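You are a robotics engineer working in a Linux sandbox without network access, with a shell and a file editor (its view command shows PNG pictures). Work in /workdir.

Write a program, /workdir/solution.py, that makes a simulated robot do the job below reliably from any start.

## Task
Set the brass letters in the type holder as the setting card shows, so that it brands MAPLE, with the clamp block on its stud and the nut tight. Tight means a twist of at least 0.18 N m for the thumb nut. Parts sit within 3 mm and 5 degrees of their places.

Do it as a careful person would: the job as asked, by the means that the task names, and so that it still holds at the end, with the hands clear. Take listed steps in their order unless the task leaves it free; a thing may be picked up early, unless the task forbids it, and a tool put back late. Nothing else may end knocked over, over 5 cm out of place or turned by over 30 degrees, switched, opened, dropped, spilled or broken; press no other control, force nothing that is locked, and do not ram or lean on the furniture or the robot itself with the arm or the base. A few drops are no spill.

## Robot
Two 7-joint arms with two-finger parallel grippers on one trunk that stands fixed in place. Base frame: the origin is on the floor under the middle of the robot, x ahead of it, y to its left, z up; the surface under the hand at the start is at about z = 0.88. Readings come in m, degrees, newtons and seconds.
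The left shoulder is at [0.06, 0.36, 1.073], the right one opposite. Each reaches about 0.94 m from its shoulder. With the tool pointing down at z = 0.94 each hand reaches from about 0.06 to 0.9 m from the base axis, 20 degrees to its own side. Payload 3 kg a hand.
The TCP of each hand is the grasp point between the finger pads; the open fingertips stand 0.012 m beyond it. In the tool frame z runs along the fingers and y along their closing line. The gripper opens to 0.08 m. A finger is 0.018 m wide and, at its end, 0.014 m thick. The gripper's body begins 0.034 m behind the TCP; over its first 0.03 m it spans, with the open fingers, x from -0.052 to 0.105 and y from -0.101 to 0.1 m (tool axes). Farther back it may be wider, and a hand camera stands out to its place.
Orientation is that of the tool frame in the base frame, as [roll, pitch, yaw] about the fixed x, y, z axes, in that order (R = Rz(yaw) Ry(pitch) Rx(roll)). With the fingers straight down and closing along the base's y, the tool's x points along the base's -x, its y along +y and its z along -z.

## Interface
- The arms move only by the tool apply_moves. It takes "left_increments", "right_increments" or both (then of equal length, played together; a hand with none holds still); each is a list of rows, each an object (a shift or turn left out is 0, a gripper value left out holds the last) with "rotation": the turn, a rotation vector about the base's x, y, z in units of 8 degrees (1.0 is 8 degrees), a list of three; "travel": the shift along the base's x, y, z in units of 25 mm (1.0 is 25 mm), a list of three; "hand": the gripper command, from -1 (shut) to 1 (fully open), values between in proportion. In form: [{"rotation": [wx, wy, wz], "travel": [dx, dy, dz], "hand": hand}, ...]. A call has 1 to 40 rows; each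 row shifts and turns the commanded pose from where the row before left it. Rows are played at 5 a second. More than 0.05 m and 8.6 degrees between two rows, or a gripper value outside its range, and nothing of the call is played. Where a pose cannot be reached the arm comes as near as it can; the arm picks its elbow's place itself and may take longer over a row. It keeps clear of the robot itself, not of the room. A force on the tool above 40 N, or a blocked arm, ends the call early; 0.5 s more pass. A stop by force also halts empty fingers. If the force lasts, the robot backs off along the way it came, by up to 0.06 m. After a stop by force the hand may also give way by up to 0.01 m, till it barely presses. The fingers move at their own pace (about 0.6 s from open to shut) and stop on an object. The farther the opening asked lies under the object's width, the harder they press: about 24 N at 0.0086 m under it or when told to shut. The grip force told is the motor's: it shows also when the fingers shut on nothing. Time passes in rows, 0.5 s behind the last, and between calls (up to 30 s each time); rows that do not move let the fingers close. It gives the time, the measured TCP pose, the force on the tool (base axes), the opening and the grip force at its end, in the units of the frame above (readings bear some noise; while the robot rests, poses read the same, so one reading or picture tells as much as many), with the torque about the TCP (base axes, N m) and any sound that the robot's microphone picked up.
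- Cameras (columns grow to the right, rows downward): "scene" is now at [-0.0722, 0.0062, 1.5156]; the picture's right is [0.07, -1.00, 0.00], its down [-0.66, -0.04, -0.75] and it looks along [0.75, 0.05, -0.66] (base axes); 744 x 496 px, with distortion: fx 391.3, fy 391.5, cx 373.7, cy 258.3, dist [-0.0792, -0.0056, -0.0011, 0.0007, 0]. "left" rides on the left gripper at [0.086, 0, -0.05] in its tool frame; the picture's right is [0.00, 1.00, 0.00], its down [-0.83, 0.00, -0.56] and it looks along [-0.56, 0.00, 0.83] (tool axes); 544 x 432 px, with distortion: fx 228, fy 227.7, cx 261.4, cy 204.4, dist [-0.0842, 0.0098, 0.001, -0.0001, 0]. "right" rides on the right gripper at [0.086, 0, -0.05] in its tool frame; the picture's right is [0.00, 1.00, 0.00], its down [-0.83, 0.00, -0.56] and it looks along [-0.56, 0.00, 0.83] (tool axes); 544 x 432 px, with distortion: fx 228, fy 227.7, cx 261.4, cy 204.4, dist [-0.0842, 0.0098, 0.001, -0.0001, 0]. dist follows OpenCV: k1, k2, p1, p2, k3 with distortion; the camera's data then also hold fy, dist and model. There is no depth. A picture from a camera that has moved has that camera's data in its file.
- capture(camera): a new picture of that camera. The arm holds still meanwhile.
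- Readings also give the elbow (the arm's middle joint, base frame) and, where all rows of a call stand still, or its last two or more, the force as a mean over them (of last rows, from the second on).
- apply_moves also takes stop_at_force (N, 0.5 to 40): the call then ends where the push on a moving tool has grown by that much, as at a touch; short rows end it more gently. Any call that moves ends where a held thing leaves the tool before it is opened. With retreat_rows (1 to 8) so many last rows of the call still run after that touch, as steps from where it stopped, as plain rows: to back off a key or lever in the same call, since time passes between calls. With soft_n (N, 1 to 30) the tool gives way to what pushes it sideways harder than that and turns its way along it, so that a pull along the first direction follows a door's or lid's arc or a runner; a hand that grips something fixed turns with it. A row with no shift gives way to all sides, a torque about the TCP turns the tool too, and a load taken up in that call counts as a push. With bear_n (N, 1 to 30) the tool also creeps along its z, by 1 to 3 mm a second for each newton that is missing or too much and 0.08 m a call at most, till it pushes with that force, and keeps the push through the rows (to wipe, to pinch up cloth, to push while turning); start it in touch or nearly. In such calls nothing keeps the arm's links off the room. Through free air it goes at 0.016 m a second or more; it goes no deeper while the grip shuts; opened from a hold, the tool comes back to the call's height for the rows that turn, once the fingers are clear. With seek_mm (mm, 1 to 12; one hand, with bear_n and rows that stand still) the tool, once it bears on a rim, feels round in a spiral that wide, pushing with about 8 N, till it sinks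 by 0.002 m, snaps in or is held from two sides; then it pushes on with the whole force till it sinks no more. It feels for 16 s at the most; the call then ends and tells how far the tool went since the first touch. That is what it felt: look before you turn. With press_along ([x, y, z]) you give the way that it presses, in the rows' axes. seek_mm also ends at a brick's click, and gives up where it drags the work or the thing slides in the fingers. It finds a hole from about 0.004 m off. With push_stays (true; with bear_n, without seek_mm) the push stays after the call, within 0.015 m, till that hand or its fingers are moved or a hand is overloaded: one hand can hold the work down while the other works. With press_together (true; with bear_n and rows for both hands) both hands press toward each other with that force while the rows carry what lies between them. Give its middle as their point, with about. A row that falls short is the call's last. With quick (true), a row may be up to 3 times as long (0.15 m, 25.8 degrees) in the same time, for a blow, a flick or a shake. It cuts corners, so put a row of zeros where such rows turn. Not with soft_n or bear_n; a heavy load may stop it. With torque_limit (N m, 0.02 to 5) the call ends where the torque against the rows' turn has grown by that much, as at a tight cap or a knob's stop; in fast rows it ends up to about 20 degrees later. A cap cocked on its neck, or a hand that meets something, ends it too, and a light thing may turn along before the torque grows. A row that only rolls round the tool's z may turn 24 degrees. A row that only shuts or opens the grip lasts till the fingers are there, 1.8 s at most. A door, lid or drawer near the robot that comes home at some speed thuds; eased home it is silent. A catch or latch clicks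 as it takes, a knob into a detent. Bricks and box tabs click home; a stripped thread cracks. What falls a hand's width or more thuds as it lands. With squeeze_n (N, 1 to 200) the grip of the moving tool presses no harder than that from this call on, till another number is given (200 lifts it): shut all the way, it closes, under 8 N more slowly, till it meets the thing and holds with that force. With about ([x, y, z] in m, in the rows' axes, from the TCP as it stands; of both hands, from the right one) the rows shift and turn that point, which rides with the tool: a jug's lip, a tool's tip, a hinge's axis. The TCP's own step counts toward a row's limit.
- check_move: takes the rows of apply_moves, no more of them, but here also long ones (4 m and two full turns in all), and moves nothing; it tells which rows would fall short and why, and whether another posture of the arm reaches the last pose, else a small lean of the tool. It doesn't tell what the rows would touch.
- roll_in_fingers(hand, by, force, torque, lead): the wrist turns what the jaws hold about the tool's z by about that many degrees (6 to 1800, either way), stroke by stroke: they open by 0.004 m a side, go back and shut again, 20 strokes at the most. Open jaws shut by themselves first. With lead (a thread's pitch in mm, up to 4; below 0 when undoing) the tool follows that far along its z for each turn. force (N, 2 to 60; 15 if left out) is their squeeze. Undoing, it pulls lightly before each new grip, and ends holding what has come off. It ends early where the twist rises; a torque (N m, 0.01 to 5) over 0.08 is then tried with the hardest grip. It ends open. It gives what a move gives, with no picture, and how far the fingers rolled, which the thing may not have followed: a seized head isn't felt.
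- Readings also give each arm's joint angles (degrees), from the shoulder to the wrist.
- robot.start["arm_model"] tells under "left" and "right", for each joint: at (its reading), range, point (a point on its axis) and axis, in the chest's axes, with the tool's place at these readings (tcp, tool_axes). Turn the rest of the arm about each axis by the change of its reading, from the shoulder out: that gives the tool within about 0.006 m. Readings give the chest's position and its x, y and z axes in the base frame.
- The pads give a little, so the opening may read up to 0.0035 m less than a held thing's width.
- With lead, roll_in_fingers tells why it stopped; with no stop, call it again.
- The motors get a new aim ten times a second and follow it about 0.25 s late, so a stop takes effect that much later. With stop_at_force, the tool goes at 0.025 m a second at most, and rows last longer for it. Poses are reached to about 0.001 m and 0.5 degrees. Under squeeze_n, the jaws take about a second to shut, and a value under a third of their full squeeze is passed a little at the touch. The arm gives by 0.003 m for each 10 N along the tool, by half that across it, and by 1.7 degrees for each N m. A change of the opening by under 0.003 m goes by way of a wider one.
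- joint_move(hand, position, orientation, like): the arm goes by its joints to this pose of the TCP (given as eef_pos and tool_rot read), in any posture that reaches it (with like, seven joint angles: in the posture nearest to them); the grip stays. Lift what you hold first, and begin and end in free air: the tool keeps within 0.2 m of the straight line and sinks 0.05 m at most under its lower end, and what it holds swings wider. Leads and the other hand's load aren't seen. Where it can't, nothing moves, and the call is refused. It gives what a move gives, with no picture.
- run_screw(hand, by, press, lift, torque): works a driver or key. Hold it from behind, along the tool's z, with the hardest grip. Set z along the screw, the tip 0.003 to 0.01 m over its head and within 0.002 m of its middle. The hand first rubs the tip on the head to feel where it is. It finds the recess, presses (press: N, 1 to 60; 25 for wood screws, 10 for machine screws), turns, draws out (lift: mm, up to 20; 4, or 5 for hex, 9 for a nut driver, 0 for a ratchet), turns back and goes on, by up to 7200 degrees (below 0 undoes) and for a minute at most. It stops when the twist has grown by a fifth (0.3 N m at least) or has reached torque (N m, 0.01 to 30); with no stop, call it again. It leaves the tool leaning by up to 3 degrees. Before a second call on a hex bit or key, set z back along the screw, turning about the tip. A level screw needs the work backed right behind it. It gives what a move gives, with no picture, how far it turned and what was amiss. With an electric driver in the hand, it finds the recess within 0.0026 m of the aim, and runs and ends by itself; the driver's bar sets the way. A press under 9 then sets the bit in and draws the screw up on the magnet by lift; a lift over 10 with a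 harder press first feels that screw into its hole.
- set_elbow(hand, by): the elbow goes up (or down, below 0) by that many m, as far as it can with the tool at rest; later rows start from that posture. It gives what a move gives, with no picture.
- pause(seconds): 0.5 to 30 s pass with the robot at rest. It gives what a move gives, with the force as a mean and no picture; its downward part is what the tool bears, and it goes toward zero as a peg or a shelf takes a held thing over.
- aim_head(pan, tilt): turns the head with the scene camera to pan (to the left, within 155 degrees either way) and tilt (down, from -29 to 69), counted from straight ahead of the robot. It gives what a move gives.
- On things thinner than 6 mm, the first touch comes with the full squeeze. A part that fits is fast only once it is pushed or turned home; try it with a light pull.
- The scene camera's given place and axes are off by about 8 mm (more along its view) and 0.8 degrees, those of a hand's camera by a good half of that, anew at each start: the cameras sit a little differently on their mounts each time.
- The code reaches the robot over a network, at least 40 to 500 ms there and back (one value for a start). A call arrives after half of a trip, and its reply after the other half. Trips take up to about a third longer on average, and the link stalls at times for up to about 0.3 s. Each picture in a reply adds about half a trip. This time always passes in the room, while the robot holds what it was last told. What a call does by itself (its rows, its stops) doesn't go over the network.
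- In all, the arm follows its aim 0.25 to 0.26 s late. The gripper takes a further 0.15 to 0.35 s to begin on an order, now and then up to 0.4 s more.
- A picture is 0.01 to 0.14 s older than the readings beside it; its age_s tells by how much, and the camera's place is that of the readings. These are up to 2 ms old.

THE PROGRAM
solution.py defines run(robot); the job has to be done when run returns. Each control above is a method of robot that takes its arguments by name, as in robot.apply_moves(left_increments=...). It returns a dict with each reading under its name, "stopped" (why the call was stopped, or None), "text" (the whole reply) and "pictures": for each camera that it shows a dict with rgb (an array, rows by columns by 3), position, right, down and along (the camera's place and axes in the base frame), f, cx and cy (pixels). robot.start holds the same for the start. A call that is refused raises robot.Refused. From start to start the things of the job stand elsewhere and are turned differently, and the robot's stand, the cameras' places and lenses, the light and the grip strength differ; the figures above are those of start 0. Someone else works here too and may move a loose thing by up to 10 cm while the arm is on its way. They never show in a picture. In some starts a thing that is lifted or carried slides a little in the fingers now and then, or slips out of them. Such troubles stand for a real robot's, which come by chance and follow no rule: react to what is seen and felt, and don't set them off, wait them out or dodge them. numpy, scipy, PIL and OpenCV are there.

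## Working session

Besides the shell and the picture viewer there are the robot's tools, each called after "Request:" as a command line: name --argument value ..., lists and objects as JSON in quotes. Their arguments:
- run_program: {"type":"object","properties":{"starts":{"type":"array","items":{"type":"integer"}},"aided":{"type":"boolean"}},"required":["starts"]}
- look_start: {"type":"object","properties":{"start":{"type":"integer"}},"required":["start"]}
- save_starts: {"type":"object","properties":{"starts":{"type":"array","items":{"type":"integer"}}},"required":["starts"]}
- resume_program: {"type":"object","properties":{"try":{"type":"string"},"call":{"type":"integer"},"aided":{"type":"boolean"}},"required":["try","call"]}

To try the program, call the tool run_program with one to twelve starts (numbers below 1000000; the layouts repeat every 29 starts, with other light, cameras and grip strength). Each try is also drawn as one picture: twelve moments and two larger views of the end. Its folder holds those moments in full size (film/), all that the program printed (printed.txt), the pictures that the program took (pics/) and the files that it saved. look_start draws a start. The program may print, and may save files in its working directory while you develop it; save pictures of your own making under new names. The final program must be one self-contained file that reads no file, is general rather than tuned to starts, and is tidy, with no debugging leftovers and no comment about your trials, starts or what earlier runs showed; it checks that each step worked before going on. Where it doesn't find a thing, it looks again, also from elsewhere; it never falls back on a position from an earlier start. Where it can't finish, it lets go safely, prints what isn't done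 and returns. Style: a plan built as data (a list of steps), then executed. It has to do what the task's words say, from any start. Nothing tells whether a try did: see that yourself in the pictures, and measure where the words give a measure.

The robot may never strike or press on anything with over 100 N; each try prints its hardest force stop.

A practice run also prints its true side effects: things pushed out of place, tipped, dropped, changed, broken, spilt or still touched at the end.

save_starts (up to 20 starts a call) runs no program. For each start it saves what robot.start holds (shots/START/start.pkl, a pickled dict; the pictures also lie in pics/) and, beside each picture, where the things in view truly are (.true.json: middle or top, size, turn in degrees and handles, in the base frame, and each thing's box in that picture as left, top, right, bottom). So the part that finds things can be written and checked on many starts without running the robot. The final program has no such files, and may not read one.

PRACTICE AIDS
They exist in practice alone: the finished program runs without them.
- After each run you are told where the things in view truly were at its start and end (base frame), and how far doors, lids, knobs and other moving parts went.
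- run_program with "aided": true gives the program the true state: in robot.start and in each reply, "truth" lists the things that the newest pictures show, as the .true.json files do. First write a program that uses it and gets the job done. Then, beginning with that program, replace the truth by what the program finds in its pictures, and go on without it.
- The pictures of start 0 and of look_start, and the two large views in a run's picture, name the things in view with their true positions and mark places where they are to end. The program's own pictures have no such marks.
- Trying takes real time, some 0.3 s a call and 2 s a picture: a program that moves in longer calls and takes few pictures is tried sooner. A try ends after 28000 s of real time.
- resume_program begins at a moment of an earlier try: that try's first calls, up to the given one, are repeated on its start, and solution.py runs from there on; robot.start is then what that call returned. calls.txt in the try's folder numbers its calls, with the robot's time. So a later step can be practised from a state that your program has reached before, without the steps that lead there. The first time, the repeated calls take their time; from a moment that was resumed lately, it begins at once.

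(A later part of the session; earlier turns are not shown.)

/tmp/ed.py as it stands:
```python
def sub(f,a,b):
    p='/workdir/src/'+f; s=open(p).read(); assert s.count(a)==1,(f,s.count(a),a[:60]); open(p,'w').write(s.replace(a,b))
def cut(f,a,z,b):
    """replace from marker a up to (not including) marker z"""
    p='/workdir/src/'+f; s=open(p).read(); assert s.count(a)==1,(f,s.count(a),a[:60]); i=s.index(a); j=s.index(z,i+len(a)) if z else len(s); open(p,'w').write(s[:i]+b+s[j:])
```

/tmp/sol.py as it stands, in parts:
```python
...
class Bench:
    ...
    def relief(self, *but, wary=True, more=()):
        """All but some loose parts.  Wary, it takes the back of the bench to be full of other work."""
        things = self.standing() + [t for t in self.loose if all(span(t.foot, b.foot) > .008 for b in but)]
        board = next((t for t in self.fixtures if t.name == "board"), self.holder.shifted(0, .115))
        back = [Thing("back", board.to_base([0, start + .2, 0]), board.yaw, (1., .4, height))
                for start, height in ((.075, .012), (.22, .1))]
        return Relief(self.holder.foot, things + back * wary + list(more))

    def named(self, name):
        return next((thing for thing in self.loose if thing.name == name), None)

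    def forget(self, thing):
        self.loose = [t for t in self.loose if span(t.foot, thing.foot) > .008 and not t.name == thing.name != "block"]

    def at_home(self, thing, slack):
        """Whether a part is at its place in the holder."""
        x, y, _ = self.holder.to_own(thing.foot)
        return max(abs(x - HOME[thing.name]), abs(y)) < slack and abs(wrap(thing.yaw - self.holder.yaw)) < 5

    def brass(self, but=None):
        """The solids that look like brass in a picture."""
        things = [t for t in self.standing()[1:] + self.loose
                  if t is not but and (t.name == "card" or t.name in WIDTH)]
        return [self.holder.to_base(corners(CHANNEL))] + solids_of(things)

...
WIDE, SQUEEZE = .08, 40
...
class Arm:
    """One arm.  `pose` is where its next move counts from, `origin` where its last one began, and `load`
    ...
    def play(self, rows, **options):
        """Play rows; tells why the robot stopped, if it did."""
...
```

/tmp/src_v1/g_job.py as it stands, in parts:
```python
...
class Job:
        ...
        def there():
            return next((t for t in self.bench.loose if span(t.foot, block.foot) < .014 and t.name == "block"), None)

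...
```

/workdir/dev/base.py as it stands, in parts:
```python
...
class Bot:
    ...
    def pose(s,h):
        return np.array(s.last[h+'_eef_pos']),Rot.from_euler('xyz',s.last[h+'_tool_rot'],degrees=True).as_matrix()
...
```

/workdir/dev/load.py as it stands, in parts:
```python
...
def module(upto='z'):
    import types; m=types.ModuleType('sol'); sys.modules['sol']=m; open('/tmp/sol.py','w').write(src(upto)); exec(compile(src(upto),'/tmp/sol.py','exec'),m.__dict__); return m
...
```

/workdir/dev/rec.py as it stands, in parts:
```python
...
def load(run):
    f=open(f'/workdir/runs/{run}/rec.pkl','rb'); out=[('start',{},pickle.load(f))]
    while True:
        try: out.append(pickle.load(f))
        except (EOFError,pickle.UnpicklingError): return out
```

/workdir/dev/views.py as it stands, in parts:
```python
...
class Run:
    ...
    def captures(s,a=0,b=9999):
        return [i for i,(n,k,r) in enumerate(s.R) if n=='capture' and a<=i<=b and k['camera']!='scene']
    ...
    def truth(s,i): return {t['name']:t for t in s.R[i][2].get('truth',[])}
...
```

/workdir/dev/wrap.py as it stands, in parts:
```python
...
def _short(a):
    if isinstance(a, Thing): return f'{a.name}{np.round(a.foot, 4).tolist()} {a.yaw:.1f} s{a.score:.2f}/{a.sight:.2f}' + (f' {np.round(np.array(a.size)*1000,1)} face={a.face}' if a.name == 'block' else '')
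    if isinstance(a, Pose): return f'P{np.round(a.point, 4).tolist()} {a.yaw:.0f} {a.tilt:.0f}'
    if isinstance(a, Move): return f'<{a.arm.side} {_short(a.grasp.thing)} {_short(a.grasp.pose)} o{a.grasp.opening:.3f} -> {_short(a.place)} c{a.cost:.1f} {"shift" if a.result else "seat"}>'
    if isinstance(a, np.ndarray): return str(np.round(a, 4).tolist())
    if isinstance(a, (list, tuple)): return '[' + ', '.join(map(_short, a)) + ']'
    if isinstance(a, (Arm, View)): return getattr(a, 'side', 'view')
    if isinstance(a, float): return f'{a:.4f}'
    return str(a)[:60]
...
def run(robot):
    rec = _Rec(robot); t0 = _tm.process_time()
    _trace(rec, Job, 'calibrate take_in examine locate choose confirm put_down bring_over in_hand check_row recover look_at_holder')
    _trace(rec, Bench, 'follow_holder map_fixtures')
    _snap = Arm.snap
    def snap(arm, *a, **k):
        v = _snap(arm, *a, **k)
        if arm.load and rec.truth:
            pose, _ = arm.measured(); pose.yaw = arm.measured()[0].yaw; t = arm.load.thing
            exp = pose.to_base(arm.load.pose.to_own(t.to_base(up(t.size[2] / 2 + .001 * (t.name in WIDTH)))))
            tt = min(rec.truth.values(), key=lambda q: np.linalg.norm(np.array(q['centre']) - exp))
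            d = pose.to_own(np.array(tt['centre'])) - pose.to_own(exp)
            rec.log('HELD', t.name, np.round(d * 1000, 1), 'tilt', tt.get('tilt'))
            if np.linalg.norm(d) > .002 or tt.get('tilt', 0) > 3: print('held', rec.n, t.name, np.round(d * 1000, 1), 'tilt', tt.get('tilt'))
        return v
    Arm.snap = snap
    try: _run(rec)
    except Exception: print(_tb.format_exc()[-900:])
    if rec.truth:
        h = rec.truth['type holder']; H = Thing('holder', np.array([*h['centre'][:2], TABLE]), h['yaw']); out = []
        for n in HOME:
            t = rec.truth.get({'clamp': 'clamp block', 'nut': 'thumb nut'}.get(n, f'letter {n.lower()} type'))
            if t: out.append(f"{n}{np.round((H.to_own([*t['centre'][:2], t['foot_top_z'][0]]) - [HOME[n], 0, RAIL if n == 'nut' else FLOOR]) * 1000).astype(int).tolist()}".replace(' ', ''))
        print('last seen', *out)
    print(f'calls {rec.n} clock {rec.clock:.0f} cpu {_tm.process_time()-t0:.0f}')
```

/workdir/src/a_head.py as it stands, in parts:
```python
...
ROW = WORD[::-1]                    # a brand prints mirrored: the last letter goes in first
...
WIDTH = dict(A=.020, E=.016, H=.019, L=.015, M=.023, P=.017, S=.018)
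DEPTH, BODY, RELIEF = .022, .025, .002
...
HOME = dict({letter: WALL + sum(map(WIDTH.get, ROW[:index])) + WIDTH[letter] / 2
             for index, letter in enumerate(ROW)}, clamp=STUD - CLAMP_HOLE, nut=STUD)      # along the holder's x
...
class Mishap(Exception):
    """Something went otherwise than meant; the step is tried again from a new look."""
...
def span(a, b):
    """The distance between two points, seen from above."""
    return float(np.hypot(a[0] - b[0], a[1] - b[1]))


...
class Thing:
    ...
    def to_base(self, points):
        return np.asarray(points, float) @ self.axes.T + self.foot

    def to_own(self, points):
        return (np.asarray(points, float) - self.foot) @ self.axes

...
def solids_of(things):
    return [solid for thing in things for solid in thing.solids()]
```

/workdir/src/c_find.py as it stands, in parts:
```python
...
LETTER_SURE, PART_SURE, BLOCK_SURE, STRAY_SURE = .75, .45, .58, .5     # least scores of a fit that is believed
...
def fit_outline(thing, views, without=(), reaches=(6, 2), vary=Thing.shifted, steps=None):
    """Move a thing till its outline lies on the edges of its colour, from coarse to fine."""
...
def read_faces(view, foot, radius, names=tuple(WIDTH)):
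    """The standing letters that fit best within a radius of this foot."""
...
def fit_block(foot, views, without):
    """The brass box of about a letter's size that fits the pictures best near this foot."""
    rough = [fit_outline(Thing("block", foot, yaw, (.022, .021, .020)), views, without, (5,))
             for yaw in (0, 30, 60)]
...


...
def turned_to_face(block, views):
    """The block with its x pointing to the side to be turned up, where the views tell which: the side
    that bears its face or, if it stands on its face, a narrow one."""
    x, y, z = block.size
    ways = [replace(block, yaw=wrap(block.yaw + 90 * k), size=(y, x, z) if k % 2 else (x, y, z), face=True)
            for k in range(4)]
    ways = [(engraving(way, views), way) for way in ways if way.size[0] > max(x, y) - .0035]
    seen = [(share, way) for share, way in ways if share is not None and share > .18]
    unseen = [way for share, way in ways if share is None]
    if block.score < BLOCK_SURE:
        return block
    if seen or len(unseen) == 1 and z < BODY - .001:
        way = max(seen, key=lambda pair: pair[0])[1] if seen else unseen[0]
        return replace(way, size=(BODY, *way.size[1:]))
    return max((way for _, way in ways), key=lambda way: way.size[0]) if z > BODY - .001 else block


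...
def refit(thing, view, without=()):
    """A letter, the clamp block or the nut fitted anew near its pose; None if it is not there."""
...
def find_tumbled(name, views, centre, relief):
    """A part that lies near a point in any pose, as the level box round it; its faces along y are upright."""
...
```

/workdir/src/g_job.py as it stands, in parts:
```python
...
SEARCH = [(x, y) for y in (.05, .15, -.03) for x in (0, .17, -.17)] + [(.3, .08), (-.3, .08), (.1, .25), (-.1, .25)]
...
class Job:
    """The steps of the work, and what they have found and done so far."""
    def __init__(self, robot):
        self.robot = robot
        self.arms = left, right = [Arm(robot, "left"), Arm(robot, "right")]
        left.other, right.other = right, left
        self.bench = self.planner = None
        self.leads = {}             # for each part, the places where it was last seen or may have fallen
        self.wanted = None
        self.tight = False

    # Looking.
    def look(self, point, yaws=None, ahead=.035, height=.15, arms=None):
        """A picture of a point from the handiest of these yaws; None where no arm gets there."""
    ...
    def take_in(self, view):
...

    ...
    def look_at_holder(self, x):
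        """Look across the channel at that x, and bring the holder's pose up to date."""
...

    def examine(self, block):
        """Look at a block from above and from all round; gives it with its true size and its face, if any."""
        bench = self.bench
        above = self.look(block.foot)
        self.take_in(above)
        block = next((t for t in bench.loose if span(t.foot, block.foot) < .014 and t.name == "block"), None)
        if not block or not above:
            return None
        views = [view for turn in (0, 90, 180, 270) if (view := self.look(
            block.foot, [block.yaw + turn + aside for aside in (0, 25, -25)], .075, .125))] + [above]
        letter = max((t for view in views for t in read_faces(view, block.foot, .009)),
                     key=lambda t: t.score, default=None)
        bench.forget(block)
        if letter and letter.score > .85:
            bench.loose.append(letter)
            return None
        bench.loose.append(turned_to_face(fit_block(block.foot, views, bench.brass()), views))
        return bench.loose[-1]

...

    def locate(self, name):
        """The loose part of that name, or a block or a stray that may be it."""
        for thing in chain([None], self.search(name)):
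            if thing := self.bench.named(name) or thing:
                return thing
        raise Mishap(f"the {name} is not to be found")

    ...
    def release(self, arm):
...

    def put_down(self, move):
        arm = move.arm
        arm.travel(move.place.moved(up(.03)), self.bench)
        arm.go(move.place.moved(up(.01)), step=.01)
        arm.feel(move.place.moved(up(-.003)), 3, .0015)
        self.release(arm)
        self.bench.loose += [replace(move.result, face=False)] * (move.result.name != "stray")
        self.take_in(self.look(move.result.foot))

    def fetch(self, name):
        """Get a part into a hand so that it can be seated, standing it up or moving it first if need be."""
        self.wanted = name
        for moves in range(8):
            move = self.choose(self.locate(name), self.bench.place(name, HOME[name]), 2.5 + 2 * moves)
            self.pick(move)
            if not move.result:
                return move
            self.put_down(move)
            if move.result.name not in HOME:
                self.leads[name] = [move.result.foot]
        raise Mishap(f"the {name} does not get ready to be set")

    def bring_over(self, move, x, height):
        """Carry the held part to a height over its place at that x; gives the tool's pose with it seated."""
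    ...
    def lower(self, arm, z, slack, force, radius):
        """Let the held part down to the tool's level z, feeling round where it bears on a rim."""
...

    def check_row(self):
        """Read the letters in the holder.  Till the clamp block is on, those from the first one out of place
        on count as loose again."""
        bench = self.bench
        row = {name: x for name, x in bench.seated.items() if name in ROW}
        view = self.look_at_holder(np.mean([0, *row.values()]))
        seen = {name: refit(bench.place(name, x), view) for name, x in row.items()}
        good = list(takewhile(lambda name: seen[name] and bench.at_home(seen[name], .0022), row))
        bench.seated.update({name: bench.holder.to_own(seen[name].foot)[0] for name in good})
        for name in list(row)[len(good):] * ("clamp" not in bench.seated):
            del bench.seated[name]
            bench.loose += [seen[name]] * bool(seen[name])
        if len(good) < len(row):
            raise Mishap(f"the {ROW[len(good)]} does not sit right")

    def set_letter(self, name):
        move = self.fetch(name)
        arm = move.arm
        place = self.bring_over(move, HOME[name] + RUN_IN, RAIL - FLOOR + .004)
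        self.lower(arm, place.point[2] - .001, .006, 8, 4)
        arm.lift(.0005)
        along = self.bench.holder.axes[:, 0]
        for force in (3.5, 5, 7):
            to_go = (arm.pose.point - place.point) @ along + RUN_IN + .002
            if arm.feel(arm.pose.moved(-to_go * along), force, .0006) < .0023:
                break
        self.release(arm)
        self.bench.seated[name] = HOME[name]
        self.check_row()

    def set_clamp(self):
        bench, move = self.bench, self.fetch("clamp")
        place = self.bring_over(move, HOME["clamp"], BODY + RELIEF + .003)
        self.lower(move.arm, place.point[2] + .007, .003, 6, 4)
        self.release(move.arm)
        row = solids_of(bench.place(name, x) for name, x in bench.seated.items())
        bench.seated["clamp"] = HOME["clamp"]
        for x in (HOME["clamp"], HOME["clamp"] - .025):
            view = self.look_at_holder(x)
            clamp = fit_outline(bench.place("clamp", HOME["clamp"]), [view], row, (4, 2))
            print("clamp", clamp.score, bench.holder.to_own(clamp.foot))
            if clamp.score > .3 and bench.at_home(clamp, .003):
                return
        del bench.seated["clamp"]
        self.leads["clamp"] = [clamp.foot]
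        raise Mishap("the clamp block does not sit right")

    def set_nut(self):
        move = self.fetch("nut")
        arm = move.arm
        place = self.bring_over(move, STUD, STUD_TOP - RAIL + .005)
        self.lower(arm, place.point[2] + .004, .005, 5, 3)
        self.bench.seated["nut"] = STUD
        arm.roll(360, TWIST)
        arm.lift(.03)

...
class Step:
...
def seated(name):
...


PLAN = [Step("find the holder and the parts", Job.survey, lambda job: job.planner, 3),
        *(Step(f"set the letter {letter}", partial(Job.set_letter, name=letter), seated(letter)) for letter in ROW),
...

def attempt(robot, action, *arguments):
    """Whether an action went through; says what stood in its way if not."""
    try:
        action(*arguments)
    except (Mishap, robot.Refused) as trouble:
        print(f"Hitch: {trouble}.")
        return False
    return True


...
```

```bash
cd /workdir; cat > /tmp/e6.py <<'EOF'
import sys; sys.path.insert(0,'/tmp')
from ed import sub, cut
cut('g_job.py','    def examine(self, block):','    def locate(self, name):','''    def circle(self, point, yaw, ahead, height):
        """Views of a point from four sides, as far as the arms get there."""
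        views = (self.look(point, [yaw + turn + aside for aside in (0, 25, -25)], ahead, height)
                 for turn in (0, 90, 180, 270))
        return [view for view in views if view]

    def examine(self, block):
        """Look at a block from above and from all round; gives it with its true size and its face,
        or None if it is no lying letter."""
        bench = self.bench
        above = self.look(block.foot)
        self.take_in(above)
        block = next((t for t in bench.loose if span(t.foot, block.foot) < .014 and t.name == "block"), None)
        if not block or not above:
            return None
        views = self.circle(block.foot, block.yaw, .075, .125) + [above]
        letter = max((t for view in views for t in read_faces(view, block.foot, .009)),
                     key=lambda t: t.score, default=None)
        bench.forget(block)
        if letter and letter.score > .85:
            bench.loose.append(letter)
            return None
        block = fit_block(block.foot, views, bench.brass())
        bench.loose.append(turned_to_face(block, views) if block.score > BLOCK_SURE else block)
        return bench.loose[-1] if block.score > BLOCK_SURE else None

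    def rummage(self, name, point):
        """Look from all round for a part that may have fallen awry near a point."""
        bench = self.bench
        views = self.circle(point, bench.holder.yaw + 45, .07, .15)
        for view in views:
            self.take_in(view)
        if bench.named(name) or len(views) < 2:
            return None
        blocks = [t for t in bench.loose if t.name == "block" and not t.face]
        stray = find_tumbled(name, views, point, bench.relief(*blocks, wary=False))
        if not stray or stray.score < STRAY_SURE:
            return None
        bench.loose = [t for t in bench.loose if t not in blocks or span(t.foot, stray.foot) > .025]
        return stray

    def search(self, name):
        """Look for a part, first where it was last; after each look, yields what may be that part or None."""
        leads, examined = self.leads.get(name, []), []

        def blocks(points, radius):
            def rank(block):
                return min(span(block.foot, point) for point in points) + block.sight / 10 - block.face / 50

            for block in sorted((t for t in self.bench.loose if t.name == "block" and name in WIDTH), key=rank):
                if rank(block) < radius and block.face:
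                    yield block
                elif rank(block) < radius and all(span(block.foot, foot) > .014 for foot in examined):
                    examined.append(block.foot)
                    yield self.examine(block)

        for point in leads:
            yield self.take_in(self.look(point, height=.19))
        for point in leads:
            yield from blocks([point], .1)
            yield self.rummage(name, point)
        for x, y in SEARCH:
            yield from blocks([self.bench.holder.foot], 1)
            yield self.take_in(self.look(self.bench.holder.to_base([x, y, 0]), height=.19))
        for foot in examined:
            yield self.rummage(name, foot)

''')
sub('c_find.py','''    if block.score < BLOCK_SURE:
        return block
''','')
sub('g_job.py','''        self.take_in(self.look(move.result.foot))

''','''        self.take_in(self.look(move.result.foot))
        if not any(t.name in WIDTH and span(t.foot, move.result.foot) < .02 for t in self.bench.loose):
            self.leads[move.result.name if move.result.name in HOME else self.wanted] = [move.result.foot]

''')
sub('g_job.py','''            if move.result.name not in HOME:
                self.leads[name] = [move.result.foot]
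''','')
cut('g_job.py','    def check_row(self):','    def set_letter(','''    def unseat(self, name, seen):
        """Count a part as loose again, as it was seen or with its place as a lead."""
        self.leads[name] = [self.bench.place(name, self.bench.seated.pop(name)).foot]
        self.bench.loose += [seen] * bool(seen)
        self.checked.discard(name)
        raise Mishap(f"the {name} does not sit right")

    def check_row(self):
        """Read the letters in the holder; one that was read before may be hidden now."""
        bench = self.bench
        row = {name: x for name, x in bench.seated.items() if name in ROW}
        view = self.look_at_holder(np.mean([0, *row.values()]))
        for name, x in row.items():
            seen = refit(bench.place(name, x), view)
            if seen and bench.at_home(seen, .0022):
                bench.seated[name] = bench.holder.to_own(seen.foot)[0]
                self.checked.add(name)
            elif seen or name not in self.checked:
                self.unseat(name, seen)

''')
sub('g_job.py','''        self.bench.seated[name] = HOME[name]
        self.check_row()
''','''        self.bench.seated[name] = HOME[name]
''')
cut('g_job.py','    def set_clamp(self):','    def set_nut(','''    def set_clamp(self):
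        move = self.fetch("clamp")
        place = self.bring_over(move, HOME["clamp"], BODY + RELIEF + .003)
        self.lower(move.arm, place.point[2] + .007, .003, 6, 4)
        self.release(move.arm)
        self.bench.seated["clamp"] = HOME["clamp"]

    def check_clamp(self):
        bench = self.bench
        for x in (HOME["clamp"], HOME["clamp"] - .025):
            view = self.look_at_holder(x)
            row = solids_of(bench.place(name, bench.seated[name]) for name in ROW)
            clamp = fit_outline(bench.place("clamp", HOME["clamp"]), [view], row, (4, 2))
            if clamp.score > .3 and bench.at_home(clamp, .003):
                return self.checked.add("clamp")
        self.unseat("clamp", None)

''')
sub('g_job.py','''        self.check_row()
        self.tight = True
''','''        self.checked.add("nut")
''')
sub('g_job.py','''        self.tight = False
''','''        self.checked = set()        # the parts that were seen or felt to sit right
''')
cut('g_job.py','PLAN = [','def attempt(robot','''def checked(name):
    return lambda job: name in job.checked


PLAN = [Step("find the holder and the parts", Job.survey, lambda job: job.planner, 3),
        *(step for letter in ROW for step in (
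            Step(f"set the letter {letter}", partial(Job.set_letter, name=letter), seated(letter)),
            Step(f"check the letter {letter}", Job.check_row, checked(letter)))),
        Step("put the clamp block on its stud", Job.set_clamp, seated("clamp")),
        Step("check the clamp block", Job.check_clamp, checked("clamp")),
        Step("start the nut on the stud", Job.set_nut, seated("nut")),
        Step("tighten the nut", Job.tighten, checked("nut"), 4)]


''')
EOF
python /tmp/e6.py
cat >> dev/wrap.py <<'EOF'

# ---- drop injection
import os as _os
_DROPS = 0
_run2 = run
def run(robot):
    seed = int(abs(robot.start['left_eef_pos'][0] * 1e4 + robot.start['right_eef_pos'][1] * 1e5)) + 1
    rng = np.random.default_rng(seed)
    todo = set(rng.choice(list(HOME), _DROPS, replace=False)); state = dict(on=False)
    _go, _bring = Arm.go, Job.bring_over
    def bring(job, *a):
        state['on'] = True
        try: return _bring(job, *a)
        finally: state['on'] = False
    def go(arm, *poses, **k):
        if state['on'] and arm.load and len(poses) > 1 and arm.load.thing.name in todo:
            todo.discard(arm.load.thing.name)
            keep = [p for p in poses if span(p.point, poses[-1].point) > rng.uniform(0, .06)] or poses[:1]
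            _go(arm, *keep, **k); print('DROP', arm.load.thing.name, arm.robot.n, round(span(keep[-1].point, poses[-1].point), 3))
            arm.play([dict(hand=(arm.width + .006) / WIDE * 2 - 1), {}, {}]); arm.play([dict(hand=-1), {}, {}])
            arm.origin = arm.pose.point
            raise Mishap('dropped')
        return _go(arm, *poses, **k)
    Arm.go, Job.bring_over = go, bring
    _run2(robot)
EOF
sed -i "s/'calibrate take_in examine locate/'calibrate take_in examine rummage locate/; s/if a.name == 'block' else/if a.name in ('block', 'stray') else/; s/^_DROPS = 0/_DROPS = 3/" dev/wrap.py
./mk.sh; cat > /tmp/t20.py <<'EOF'
import sys,time; sys.path.insert(0,'dev')
import load, views, numpy as np
S=load.module(); R=views.Run(S,'014_start12'); b=R.bench()
for l in open('runs/014_start12/trace.txt'):
    if '> examine' in l or '< examine' in l: print(l[:150].rstrip())
EOF
python /tmp/t20.py; grep -h "examine" runs/014_start{1,3,5,11,13}/trace.txt | cut -c1-150
```

```text
1878 solution.py
143  338 > examine block[0.5637, -0.0074, 0.88] 2.1 s0.82/0.22 [24.2 21.7 20. ] face=False
158  374 < examine block[0.5637, -0.0076, 0.88] 2.2 s0.76/0.15 [25.  21.2 20.4] face=True
 66  160 > examine block[0.7686, -0.0106, 0.88] 93.2 s0.85/0.29 [21.  19.6 20. ] face=False
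 78  180 ! examine the right arm stopped: a pose was out of reach
```

```bash
cd /workdir; cat > /tmp/t20.py <<'EOF'
import sys,time; sys.path.insert(0,'dev')
import load, views, numpy as np
S=load.module(); R=views.Run(S,'014_start12'); b=R.bench()
cs=R.captures(143,158); print(cs); vs=[R.view(c) for c in cs]
for n,t in R.truth(cs[-1]).items():
    if 'letter' in n: print(n,t['centre'],t.get('yaw'),t.get('tilt'))
print(R.truth(cs[-1])[n])
for name in 'AE':
    t0=time.time(); s=S.find_tumbled(name,vs[1:],np.array([.56,0,.88]),b.relief(wary=False)); print(s,time.time()-t0)
EOF
python /tmp/t20.py
```

```text
[150]
letter e type [0.506, 0.084, 0.915] -90.0 0
letter l type [0.506, 0.069, 0.915] -90.0 0
letter p type [0.506, 0.053, 0.915] -90.0 0
letter a type [0.506, 0.035, 0.955] -91.0 1
letter m type [0.493, -0.093, 0.893] 12.0 0
letter h type [0.62, 0.081, 0.901] -92.0 0
letter s type [0.62, -0.063, 0.901] -88.0 0
{'name': 'bare ash butter board', 'centre': [0.765, 0.245, 0.886], 'size': [0.15, 0.095, 0.012], 'yaw': 0.0, 'tilt': 0, 'foot_top_z': [0.88, 0.892]}Traceback (most recent call last):
  File "/tmp/t20.py", line 9, in <module>
    t0=time.time(); s=S.find_tumbled(name,vs[1:],np.array([.56,0,.88]),b.relief(wary=False)); print(s,time.time()-t0)
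                      ~~~~~~~~~~~~~~^^^^^^^^^^^^^^^^^^^^^^^^^^^^^^^^^^^^^^^^^^^^^^^^^^^^^^^^
  File "/tmp/sol.py", line 582, in find_tumbled
    spots = spots[mosaic(views, [tint(name, view) for view in views], spots[None])[0] > .6]
                  ~~~~~~~~~~~~~~~~~~~~~~~~~~~~~~~~~~~~~~~~~~~~~~~~~~~~~~~~~~~~~~~~^^^
IndexError: too many indices for array: array is 0-dimensional, but 1 were indexed
```

```bash
cd /workdir; grep  "< examine" runs/01[34]_*/trace.txt | cut -c1-150; sed -i "s/014_start12/014_start11/" /tmp/t20.py; python /tmp/t20.py
```

```text
runs/013_start11/trace.txt: 60  145 < examine block[0.7716, -0.0106, 0.88] 1.1 s0.81/0.16 [25.  21.6 14.8] face=True
runs/013_start11/trace.txt: 79  183 < examine block[0.7716, -0.0105, 0.88] 1.5 s0.83/0.16 [25.  21.6 14.9] face=True
runs/013_start11/trace.txt: 98  222 < examine block[0.7715, -0.0105, 0.88] 1.7 s0.83/0.16 [25.  21.9 14. ] face=True
runs/013_start11/trace.txt:117  260 < examine block[0.7716, -0.0105, 0.88] 1.3 s0.83/0.16 [25.  21.8 14. ] face=True
runs/013_start11/trace.txt:136  299 < examine block[0.7715, -0.0105, 0.88] 1.5 s0.83/0.16 [25.  21.8 14.2] face=True
runs/013_start11/trace.txt:155  339 < examine block[0.7715, -0.0106, 0.88] 1.3 s0.82/0.16 [25.  21.5 14.8] face=True
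runs/013_start2/trace.txt: 43  120 < examine block[0.7217, -0.1395, 0.88] -10.0 s0.72/0.17 [25.  15.2 21.8] face=True
runs/013_start38/trace.txt: 88  202 < examine block[0.6649, 0.0512, 0.88] 14.5 s0.78/0.17 [25.  21.3 15.3] face=True
runs/013_start4/trace.txt: 43  120 < examine block[0.712, -0.0438, 0.88] 178.6 s0.81/0.15 [25.  21.5 23.1] face=True
runs/013_start9/trace.txt: 85  220 < examine block[0.6649, 0.051, 0.88] 14.5 s0.77/0.17 [25.  21.2 15.7] face=True
runs/014_start4/trace.txt: 43  121 < examine block[0.712, -0.0437, 0.88] 177.9 s0.77/0.14 [25.  21.4 23.3] face=True
runs/014_start5/trace.txt:158  374 < examine block[0.5637, -0.0076, 0.88] 2.2 s0.76/0.15 [25.  21.2 20.4] face=True
[]Traceback (most recent call last):
  File "/tmp/t20.py", line 5, in <module>
    for n,t in R.truth(cs[-1]).items():
                       ~~^^^^
IndexError: list index out of range
```

```bash
cd /workdir; sed -i "s/014_start11/014_start5/" /tmp/t20.py; python /tmp/t20.py
```

```text
[143, 146, 149, 152, 155, 158]
letter e type [0.505, 0.085, 0.915] -90.0 0
letter l type [0.506, 0.069, 0.915] -90.0 0
letter p type [0.506, 0.053, 0.915] -90.0 0
letter a type [0.565, -0.008, 0.89] 80.0 90
letter m type [0.634, -0.006, 0.901] -144.0 0
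letter s type [0.62, -0.063, 0.901] -88.0 0
letter h type [0.62, 0.081, 0.901] -92.0 0
{'name': 'finished pan turner', 'centre': [0.83, 0.059, 0.886], 'size': [0.28, 0.066, 0.012], 'yaw': -1.0, 'tilt': 0, 'foot_top_z': [0.88, 0.892]}
Thing(name='stray', foot=array([ 0.56387651, -0.00775954,  0.8796061 ]), yaw=np.float64(-267.29202375156814), size=(np.float64(0.022460935841772244), np.float64(0.025441859883816444), np.float64(0.021049189587186712)), pitch=0.0, score=np.float64(0.9010550474529603), sight=1.0, face=False) 14.273298025131226
Thing(name='stray', foot=array([ 0.56352751, -0.00783861,  0.88221558]), yaw=np.float64(-266.4845552363695), size=(np.float64(0.02216411765298556), np.float64(0.025250521061176225), np.float64(0.016615121257731236)), pitch=0.0, score=np.float64(0.9107279890284656), sight=1.0, face=False) 12.550862789154053
```

Request:
run_program --starts '[0,6,7,10,14,16]' --aided true

```text
start 0: the program ran to its end; ended at 622 s after 387 calls; force stops 0; side effects: none; picture: runs/015_start0/film.png
truly, at the start (base frame, m): letter e type middle [0.761, 0.023, 0.893], turned -90.0 degrees; letter l type middle [0.759, -0.18, 0.893], turned 84.0 degrees; letter p type middle [0.634, 0.138, 0.893], turned -88.0 degrees; letter a type middle [0.537, 0.038, 0.893], turned -76.0 degrees; letter m type middle [0.765, 0.183, 0.893], turned -175.0 degrees; clamp block middle [0.583, -0.17, 0.886], turned -134.0 degrees; thumb nut middle [0.57, -0.104, 0.887], turned 133.0 degrees; vice jaw middle [0.54, -0.3, 0.95], slid to 0.0 (shut 0.0, open 0.08); letter s type middle [0.72, -0.063, 0.901], turned -88.0 degrees; type board middle [0.72, -0.015, 0.884], turned -90.0 degrees; type holder middle [0.605, 0.02, 0.903],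 turned -90.0 degrees; bench scale tare button middle [0.834, -0.155, 0.899], slid to -0.0 (shut 0.0, open 0.002); vice screw bar middle [0.465, -0.3, 0.926], turned to 0.0 degrees (shut 0.0, open 200.0); setting card middle [0.666, 0.266, 0.922], turned -79.0 degrees; pasteboard care card middle [0.805, -0.3, 0.88], turned -86.0 degrees; letter h type middle [0.72, 0.081, 0.901], turned -92.0 degrees
truly, at the end (base frame, m): letter e type middle [0.605, 0.084, 0.915], turned -90.0 degrees; letter l type middle [0.623, 0.041, 0.927], turned -90.0 degrees; letter p type middle [0.634, 0.138, 0.893], turned -88.0 degrees; letter a type middle [0.537, 0.038, 0.893], turned -76.0 degrees; letter m type middle [0.765, 0.183, 0.893], turned -175.0 degrees; clamp block middle [0.583, -0.17, 0.886], turned -134.0 degrees; thumb nut middle [0.57, -0.104, 0.887], turned 133.0 degrees; vice screw bar middle [0.465, -0.3, 0.926], turned to 0.0 degrees (shut 0.0, open 200.0); vice jaw middle [0.54, -0.3, 0.95], slid to 0.0 (shut 0.0, open 0.08)
truly, parts that move: vice jaw slides from 0 (shut) to 80 (open) mm: 0 at the start, 0 to 0 on the way, 0 at the end; bench scale tare button slides from 0 (shut) to 2 (open) mm: -0 at the start, -0 to -0 on the way, -0 at the end; vice screw bar turns from 0 (shut) to 200 (open) degrees: 0 at the start, 0 to 0 on the way, 0 at the end; wax drawer slides from 0 (shut) to 330 (open) mm: 0 at the start, 0 to 0 on the way, 0 at the end; abrasives drawer slides from 0 (shut) to 330 (open) mm: 0 at the start, 0 to 0 on the way, 0 at the end; dial turns from 0 (shut) to 355 (open) degrees: 0 at the start, 0 to 0 on the way, 0 at the end
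DROP E 50 0.044
Hitch: dropped.
DROP L 270 0.033
Hitch: dropped.
Hitch: the L is not where it was.
Hitch: the L is not where it was.
Hitch: the fingers did not get hold of the L.
Hitch: the L is not where it was.
Hitch: the L is not where it was.
Not done: set the letter L; check the letter L; set the letter P; check the letter P; set the letter A; check the letter A; set the letter M; check the letter M; put the clamp block on its stud; check the clamp block; start the nut on the stud; tighten the nut.
last seen E[1,0,0] L[28,18,12] P[-85,29,-22] A[-4,-68,-22] M[-170,160,-22] clamp[146,-22,-22] nut[70,-35,-34]
calls 387 clock 622 cpu 158

start 6: the program ran to its end; ended at 1260 s after 546 calls; force stops 0; side effects: none; picture: runs/015_start6/film.png
truly, at the start (base frame, m): letter e type middle [0.622, -0.105, 0.893], turned -36.0 degrees; letter l type middle [0.675, -0.051, 0.901], turned 69.0 degrees; letter p type middle [0.484, -0.106, 0.893], turned 152.0 degrees; letter a type middle [0.714, -0.156, 0.893], turned -21.0 degrees; letter m type middle [0.567, 0.13, 0.893], turned 164.0 degrees; clamp block middle [0.528, -0.165, 0.886], turned 157.0 degrees; thumb nut middle [0.596, -0.201, 0.887], turned -118.0 degrees; vice jaw middle [0.489, -0.35, 0.95], slid to 0.0 (shut 0.0, open 0.08); setting card middle [0.648, 0.227, 0.922], turned -91.0 degrees; vice screw bar middle [0.415, -0.35, 0.926], turned to 0.0 degrees (shut 0.0, open 200.0); letter h type middle [0.67, 0.031, 0.901], turned -92.0 degrees; type holder middle [0.555, -0.03, 0.903], turned -90.0 degrees; pasteboard care card middle [0.755, -0.35, 0.88], turned -86.0 degrees; bare ash butter board middle [0.815, 0.195, 0.886], turned 0.0 degrees; type board middle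 [0.67, -0.065, 0.884], turned -90.0 degrees; letter s type middle [0.67, -0.113, 0.901], turned -88.0 degrees
truly, at the end (base frame, m): letter e type middle [0.555, 0.034, 0.915], turned -90.0 degrees; letter l type middle [0.555, 0.019, 0.915], turned -90.0 degrees; letter p type middle [0.555, 0.003, 0.915], turned -90.0 degrees; letter a type middle [0.555, -0.016, 0.915], turned -90.0 degrees; letter m type middle [0.555, -0.037, 0.915], turned -90.0 degrees; clamp block middle [0.555, -0.074, 0.908], turned -90.0 degrees; thumb nut middle [0.555, -0.084, 0.921], turned -145.0 degrees; vice screw bar middle [0.415, -0.35, 0.926], turned to 0.0 degrees (shut 0.0, open 200.0); vice jaw middle [0.489, -0.35, 0.95], slid to 0.0 (shut 0.0, open 0.08)
truly, parts that move: vice jaw slides from 0 (shut) to 80 (open) mm: 0 at the start, 0 to 0 on the way, 0 at the end; vice screw bar turns from 0 (shut) to 200 (open) degrees: 0 at the start, 0 to 0 on the way, 0 at the end; bench scale tare button slides from 0 (shut) to 2 (open) mm: -0 at the start, -0 to -0 on the way, -0 at the end; wax drawer slides from 0 (shut) to 330 (open) mm: 0 at the start, 0 to 0 on the way, 0 at the end; abrasives drawer slides from 0 (shut) to 330 (open) mm: 0 at the start, 0 to 0 on the way, 0 at the end
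DROP P 105 0.02
Hitch: dropped.
DROP M 318 0.05
Hitch: dropped.
DROP nut 495 0.058
Hitch: dropped.
Done.
last seen E[1,0,0] L[0,0,0] P[0,0,0] A[0,0,0] M[0,0,0] clamp[0,0,0] nut[1,0,0]
calls 546 clock 1260 cpu 173

start 7: the program ran to its end; ended at 3224 s after 900 calls; force stops 0; side effects: none; picture: runs/015_start7/film.png
truly, at the start (base frame, m): letter e type middle [0.459, -0.138, 0.893], turned -50.0 degrees; letter l type middle [0.67, 0.125, 0.893], turned -150.0 degrees; letter p type middle [0.501, 0.159, 0.893], turned -57.0 degrees; letter a type middle [0.571, 0.012, 0.893], turned 3.0 degrees; letter m type middle [0.668, -0.063, 0.893], turned -36.0 degrees; clamp block middle [0.552, -0.169, 0.886], turned -125.0 degrees; thumb nut middle [0.505, -0.101, 0.887], turned 81.0 degrees; vice jaw middle [0.44, -0.3, 0.95], slid to 0.0 (shut 0.0, open 0.08); setting card middle [0.572, 0.277, 0.922], turned -78.0 degrees; vice screw bar middle [0.365, -0.3, 0.926], turned to 0.0 degrees (shut 0.0, open 200.0); letter h type middle [0.62, 0.081, 0.901], turned -92.0 degrees; letter s type middle [0.62, -0.063, 0.901], turned -88.0 degrees; type holder middle [0.505, 0.02, 0.903], turned -90.0 degrees; bench scale tare button middle [0.734, -0.155, 0.899], slid to -0.0 (shut 0.0, open 0.002); type board middle [0.62, -0.015, 0.884], turned -90.0 degrees; bare ash butter board middle [0.765, 0.245, 0.886], turned 0.0 degrees
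truly, at the end (base frame, m): letter e type middle [0.505, 0.085, 0.915], turned -89.0 degrees; letter l type middle [0.505, 0.07, 0.915], turned -89.0 degrees; letter p type middle [0.505, 0.054, 0.915], turned -89.0 degrees; letter a type middle [0.506, 0.035, 0.915], turned -89.0 degrees; letter m type middle [0.506, 0.014, 0.915], turned -89.0 degrees; clamp block middle [0.507, -0.022, 0.908], turned -90.0 degrees; thumb nut middle [0.507, -0.033, 0.921], turned 20.0 degrees; vice screw bar middle [0.365, -0.3, 0.926], turned to 0.0 degrees (shut 0.0, open 200.0); vice jaw middle [0.44, -0.3, 0.95], slid to 0.0 (shut 0.0, open 0.08)
truly, parts that move: vice jaw slides from 0 (shut) to 80 (open) mm: 0 at the start, 0 to 0 on the way, 0 at the end; vice screw bar turns from 0 (shut) to 200 (open) degrees: 0 at the start, 0 to 0 on the way, 0 at the end; bench scale tare button slides from 0 (shut) to 2 (open) mm: -0 at the start, -0 to -0 on the way, -0 at the end; wax drawer slides from 0 (shut) to 330 (open) mm: 0 at the start, 0 to 0 on the way, 0 at the end; abrasives drawer slides from 0 (shut) to 330 (open) mm: 0 at the start, 0 to 0 on the way, 0 at the end
DROP A 197 0.021
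Hitch: dropped.
Hitch: the block is not where it was.
DROP M 442 0.043
Hitch: dropped.
DROP nut 675 0.014
Hitch: dropped.
held 738 nut [0.5 0.6 0.3] tilt 180
Hitch: the nut does not get tight.
Hitch: the nut does not get tight.
Hitch: the nut does not get tight.
Hitch: the nut does not get tight.
Not done: tighten the nut.
last seen E[0,0,0] L[0,0,0] P[0,0,0] A[1,0,0] M[0,0,0] clamp[-1,0,0] nut[1,0,0]
calls 900 clock 3224 cpu 255

start 10: the program ran to its end; ended at 1154 s after 600 calls; force stops 0; side effects: none; picture: runs/015_start10/film.png
truly, at the start (base frame, m): letter e type middle [0.437, -0.06, 0.893], turned 141.0 degrees; letter l type middle [0.666, 0.092, 0.893], turned -110.0 degrees; letter p type middle [0.503, 0.304, 0.893], turned -80.0 degrees; letter a type middle [0.557, -0.078, 0.893], turned -103.0 degrees; letter m type middle [0.55, -0.025, 0.893], turned -179.0 degrees; clamp block middle [0.49, -0.056, 0.886], turned -74.0 degrees; thumb nut middle [0.466, 0.003, 0.887], turned -26.0 degrees; vice jaw middle [0.44, -0.2, 0.95], slid to 0.0 (shut 0.0, open 0.08); vice screw bar middle [0.365, -0.2, 0.926], turned to 0.0 degrees (shut 0.0, open 200.0); setting card middle [0.604, 0.366, 0.922], turned -72.0 degrees; letter h type middle [0.62, 0.181, 0.901], turned -92.0 degrees; pasteboard care card middle [0.705, -0.2, 0.88], turned -86.0 degrees; type holder middle [0.505, 0.12, 0.903], turned -90.0 degrees; letter s type middle [0.62, 0.037, 0.901], turned -88.0 degrees; bench scale tare button middle [0.734, -0.055, 0.899], slid to -0.0 (shut 0.0, open 0.002); type board middle [0.62, 0.085, 0.884], turned -90.0 degrees
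truly, at the end (base frame, m): letter e type middle [0.505, 0.185, 0.915], turned -91.0 degrees; letter l type middle [0.504, 0.169, 0.915], turned -91.0 degrees; letter p type middle [0.504, 0.153, 0.915], turned -91.0 degrees; letter a type middle [0.503, 0.135, 0.915], turned -91.0 degrees; letter m type middle [0.503, 0.113, 0.915], turned -91.0 degrees; clamp block middle [0.502, 0.077, 0.908], turned -91.0 degrees; thumb nut middle [0.502, 0.067, 0.921], turned -41.0 degrees
truly, parts that move: vice jaw slides from 0 (shut) to 80 (open) mm: 0 at the start, 0 to 0 on the way, 0 at the end; vice screw bar turns from 0 (shut) to 200 (open) degrees: 0 at the start, 0 to 0 on the way, 0 at the end; bench scale tare button slides from 0 (shut) to 2 (open) mm: -0 at the start, -0 to -0 on the way, -0 at the end; wax drawer slides from 0 (shut) to 330 (open) mm: 0 at the start, 0 to 0 on the way, 0 at the end; abrasives drawer slides from 0 (shut) to 330 (open) mm: 0 at the start, 0 to 0 on the way, 0 at the end
held 75 E [-0.9 -0.3  3.4] tilt 1
DROP P 131 0.024
Hitch: dropped.
Hitch: the A has left the fingers.
Hitch: the left arm stopped: stopped in row 1 (left hand): the held thing left the tool; the commanded pose is now the measured one.
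DROP A 291 0.025
Hitch: dropped.
held 421 A [-0.1 -0.3  2.9] tilt 0
DROP clamp 473 0.017
Hitch: dropped.
Hitch: the clamp has left the fingers.
Hitch: the left arm stopped: stopped in row 1 (left hand): the held thing left the tool; the commanded pose is now the measured one.
held 544 clamp [-0.  -0.1  0.4] tilt 180
Done.
last seen E[0,1,0] L[1,0,0] P[1,0,0] A[1,0,0] M[1,0,0] clamp[0,0,0] nut[1,0,0]
calls 600 clock 1154 cpu 165

start 14: the program ran to its end; ended at 1113 s after 499 calls; force stops 0; side effects: none; picture: runs/015_start14/film.png
truly, at the start (base frame, m): letter e type middle [0.486, -0.141, 0.893], turned 1.0 degrees; letter l type middle [0.389, -0.014, 0.893], turned -155.0 degrees; letter p type middle [0.619, -0.09, 0.893], turned -83.0 degrees; letter a type middle [0.612, -0.034, 0.893], turned 16.0 degrees; letter m type middle [0.62, 0.113, 0.893], turned 70.0 degrees; clamp block middle [0.433, -0.217, 0.886], turned -154.0 degrees; thumb nut middle [0.433, -0.16, 0.887], turned 115.0 degrees; vice jaw middle [0.389, -0.35, 0.95], slid to 0.0 (shut 0.0, open 0.08); setting card middle [0.493, 0.221, 0.922], turned -104.0 degrees; letter h type middle [0.57, 0.031, 0.901], turned -92.0 degrees; type holder middle [0.455, -0.03, 0.903], turned -90.0 degrees; vice screw bar middle [0.315, -0.35, 0.926], turned to 0.0 degrees (shut 0.0, open 200.0); letter s type middle [0.57, -0.113, 0.901], turned -88.0 degrees; type board middle [0.57, -0.065, 0.884], turned -90.0 degrees; pasteboard care card middle [0.655, -0.35, 0.88], turned -86.0 degrees; bench scale tare button middle [0.684, -0.205, 0.899], slid to -0.0 (shut 0.0, open 0.002)
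truly, at the end (base frame, m): letter e type middle [0.455, 0.037, 0.915], turned -91.0 degrees; letter l type middle [0.455, 0.021, 0.915], turned -91.0 degrees; letter p type middle [0.454, 0.005, 0.915], turned -91.0 degrees; letter a type middle [0.453, -0.013, 0.915], turned -91.0 degrees; letter m type middle [0.453, -0.035, 0.915], turned -91.0 degrees; clamp block middle [0.453, -0.071, 0.908], turned -91.0 degrees; thumb nut middle [0.452, -0.081, 0.921], turned 84.0 degrees; vice jaw middle [0.389, -0.35, 0.95], slid to 0.0 (shut 0.0, open 0.08); vice screw bar middle [0.315, -0.35, 0.926], turned to 0.0 degrees (shut 0.0, open 200.0)
truly, parts that move: vice jaw slides from 0 (shut) to 80 (open) mm: 0 at the start, 0 to 0 on the way, 0 at the end; vice screw bar turns from 0 (shut) to 200 (open) degrees: 0 at the start, 0 to 0 on the way, 0 at the end; bench scale tare button slides from 0 (shut) to 2 (open) mm: -0 at the start, -0 to -0 on the way, -0 at the end; wax drawer slides from 0 (shut) to 330 (open) mm: 0 at the start, 0 to 0 on the way, 0 at the end; abrasives drawer slides from 0 (shut) to 330 (open) mm: 0 at the start, 0 to 0 on the way, 0 at the end
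DROP L 81 0.017
Hitch: dropped.
Hitch: the L is not where it was.
DROP A 235 0.01
Hitch: dropped.
DROP clamp 420 0.034
Hitch: dropped.
Done.
last seen E[0,1,0] L[1,1,0] P[1,0,0] A[1,0,0] M[1,0,0] clamp[0,1,0] nut[1,0,0]
calls 499 clock 1113 cpu 201

start 16: the program ran to its end; ended at 2498 s after 825 calls; force stops 0; side effects: none; picture: runs/015_start16/film.png
truly, at the start (base frame, m): letter e type middle [0.62, 0.081, 0.893], turned -170.0 degrees; letter l type middle [0.695, 0.125, 0.901], turned 53.0 degrees; letter p type middle [0.568, -0.113, 0.893], turned 163.0 degrees; letter a type middle [0.624, -0.105, 0.893], turned 26.0 degrees; letter m type middle [0.544, 0.174, 0.893], turned 151.0 degrees; clamp block middle [0.494, -0.145, 0.886], turned 179.0 degrees; thumb nut middle [0.598, -0.172, 0.887], turned 95.0 degrees; setting card middle [0.653, 0.264, 0.922], turned -97.0 degrees; vice jaw middle [0.49, -0.3, 0.95], slid to 0.0 (shut 0.0, open 0.08); letter h type middle [0.682, 0.081, 0.901], turned -94.0 degrees; pasteboard care card middle [0.755, -0.3, 0.88], turned -86.0 degrees; vice screw bar middle [0.415, -0.3, 0.926], turned to 0.0 degrees (shut 0.0, open 200.0); bench scale tare button middle [0.784, -0.155, 0.899], slid to -0.0 (shut 0.0, open 0.002); bare ash butter board middle [0.815, 0.245, 0.886], turned 0.0 degrees; type holder middle [0.555, 0.02, 0.903], turned -90.0 degrees; letter s type middle [0.676, -0.063, 0.901], turned -90.0 degrees
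truly, at the end (base frame, m): letter e type middle [0.51, 0.075, 0.915], turned -104.0 degrees; letter l type middle [0.507, 0.06, 0.915], turned -104.0 degrees; letter p type middle [0.503, 0.045, 0.915], turned -104.0 degrees; letter a type middle [0.499, 0.027, 0.915], turned -104.0 degrees; letter m type middle [0.494, 0.005, 0.915], turned -104.0 degrees; clamp block middle [0.485, -0.029, 0.908], turned -104.0 degrees; thumb nut middle [0.482, -0.04, 0.921], turned 70.0 degrees; vice screw bar middle [0.415, -0.3, 0.926], turned to 0.0 degrees (shut 0.0, open 200.0); vice jaw middle [0.49, -0.3, 0.95], slid to 0.0 (shut 0.0, open 0.08)
truly, parts that move: vice jaw slides from 0 (shut) to 80 (open) mm: 0 at the start, 0 to 0 on the way, 0 at the end; vice screw bar turns from 0 (shut) to 200 (open) degrees: 0 at the start, 0 to 0 on the way, 0 at the end; bench scale tare button slides from 0 (shut) to 2 (open) mm: -0 at the start, -0 to -0 on the way, -0 at the end; wax drawer slides from 0 (shut) to 330 (open) mm: 0 at the start, 0 to 0 on the way, 0 at the end; abrasives drawer slides from 0 (shut) to 330 (open) mm: 0 at the start, 0 to 0 on the way, 0 at the end
DROP L 106 0.068
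Hitch: dropped.
DROP A 184 0.049
Hitch: dropped.
Hitch: the A has left the fingers.
DROP M 469 0.04
Hitch: dropped.
Hitch: the nut has left the fingers.
Hitch: the nut does not get tight.
Hitch: the nut does not get tight.
Hitch: the type holder is not where it was.
Hitch: the nut does not get tight.
Hitch: the type holder is not where it was.
Hitch: the nut does not get tight.
Not done: tighten the nut.
last seen E[1,0,0] L[0,0,0] P[0,0,0] A[0,0,0] M[1,1,0] clamp[-1,0,0] nut[1,0,0]
calls 825 clock 2498 cpu 201
```

```bash
cd /workdir; ls runs | tail -7; for s in 0 6 7 10 14 16; do echo == $s; grep "rummage\|< examine\|^.\{9\}! " runs/015_start$s/trace.txt | grep -v "> rummage" | cut -c1-140; done
```

```text
014_start8
015_start0
015_start10
015_start14
015_start16
015_start6
015_start7
== 0
 52  107 ! bring_over dropped
 83  149 < examine block[0.6991, 0.0682, 0.888] 179.4 s0.72/0.16 [20.6 15.5 27.4] face=True
137  247 < examine block[0.5911, 0.1687, 0.88] -0.1 s0.77/0.16 [25.  14.9 21.8] face=True
184  311 < examine block[0.5951, 0.1553, 0.88] -0.9 s0.75/0.15 [25.  15.1 21.9] face=True
272  468 ! bring_over dropped
286  485 ! confirm the L is not where it was
295  496 ! confirm the L is not where it was
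346  567 ! confirm the L is not where it was
381  608 ! confirm the L is not where it was
== 6
107  244 ! bring_over dropped
133  284 < rummage stray[0.5549, -0.0214, 0.9027] -179.9 s0.79/1.00 [33.  17.1 32.2] face=False
178  392 < examine block[0.6142, 0.0919, 0.88] -0.4 s0.78/0.16 [25.  16.2 21.1] face=True
226  499 < examine block[0.6008, -0.1467, 0.88] -0.9 s0.79/0.16 [25.  16.3 21.7] face=True
320  687 ! bring_over dropped
350  734 < examine block[0.6679, -0.0109, 0.888] 174.2 s0.68/0.16 [25.  23.  22.1] face=True
398  818 < examine block[0.6035, 0.0949, 0.88] -170.2 s0.76/0.16 [25.  21.9 22.1] face=True
497 1023 ! bring_over dropped
== 7
199  373 ! bring_over dropped
245  437 < rummage stray[0.5825, 0.0171, 0.8798] -214.8 s0.86/1.00 [31.4 22.4 29.6] face=False
292  542 < examine block[0.5497, 0.1427, 0.88] -179.9 s0.75/0.16 [25.  20.9 19.9] face=True
341  626 < examine block[0.5547, 0.1431, 0.88] -170.5 s0.62/0.15 [25.  21.1 20.2] face=True
345  637 ! confirm the block is not where it was
379  696 < examine block[0.5016, 0.1641, 0.88] -170.9 s0.79/0.15 [25.  21.2 19.7] face=True
444  819 ! bring_over dropped
492  891 < rummage stray[0.5798, 0.0316, 0.88] -164.9 s0.83/1.00 [29.  26.3 30.7] face=False
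538  989 < examine block[0.5582, 0.1458, 0.88] -70.0 s0.78/0.16 [25.  20.7 23.1] face=True
583 1056 < examine block[0.5274, 0.1568, 0.88] -70.2 s0.78/0.16 [25.  20.7 23. ] face=True
677 1231 ! bring_over dropped
703 1266 < rummage stray[0.581, -0.1069, 0.8785] -90.1 s0.52/1.00 [14.3 26.  26.2] face=True
== 10
133  249 ! bring_over dropped
163  287 < examine block[0.5979, 0.1675, 0.888] -167.9 s0.69/0.15 [25.  17.1 22.1] face=True
208  354 < examine block[0.5525, 0.243, 0.88] -159.4 s0.77/0.15 [25.  15.9 21.8] face=True
268  462 ! look_at_holder the left arm stopped: stopped in row 1 (left hand): the held thing left the tool; the commanded pose is now the me
268  462 ! recover the left arm stopped: stopped in row 1 (left hand): the held thing left the tool; the commanded pose is now the measured 
293  500 ! bring_over dropped
340  560 < rummage stray[0.5879, 0.1262, 0.8799] -1.4 s0.81/1.00 [32.9 20.3 32.2] face=False
386  651 < examine block[0.5627, 0.244, 0.88] 180.0 s0.77/0.15 [25.  19.  21.8] face=True
475  812 ! bring_over dropped
498  841 ! look_at_holder the left arm stopped: stopped in row 1 (left hand): the held thing left the tool; the commanded pose is now the me
498  841 ! recover the left arm stopped: stopped in row 1 (left hand): the held thing left the tool; the commanded pose is now the measured 
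== 14
 83  176 ! bring_over dropped
113  232 ! confirm the L is not where it was
139  272 < rummage stray[0.4419, 0.014, 0.9139] -106.0 s0.84/1.00 [15.  22.2 25.2] face=False
237  478 ! bring_over dropped
263  511 < rummage stray[0.4549, -0.0198, 0.9027] -182.1 s0.78/1.00 [33.1 20.8 32.9] face=False
308  612 < examine block[0.479, -0.1572, 0.88] 179.1 s0.78/0.16 [25.  19.5 22.1] face=True
422  825 ! bring_over dropped
== 16
108  206 ! bring_over dropped
186  328 ! bring_over dropped
217  375 < examine block[0.636, 0.0366, 0.88] 2.0 s0.74/0.15 [25.  21.  20.3] face=True
264  455 < examine block[0.6017, -0.1086, 0.88] 0.1 s0.74/0.15 [25.  21.3 19.8] face=True
300  528 ! bring_over the A has left the fingers
352  599 < rummage stray[0.6425, -0.0207, 0.8798] -17.8 s0.89/1.00 [31.6 22.4 29.9] face=False
396  686 < examine block[0.6087, -0.1106, 0.88] -20.1 s0.78/0.16 [25.  21.3 19.9] face=True
471  826 ! bring_over dropped
501  866 < examine block[0.6206, 0.0269, 0.88] -2.9 s0.73/0.15 [25.  22.2 22.4] face=True
729 2060 ! look_at_holder the type holder is not where it was
729 2060 ! recover the type holder is not where it was
771 2192 ! look_at_holder the type holder is not where it was
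771 2192 ! recover the type holder is not where it was
```

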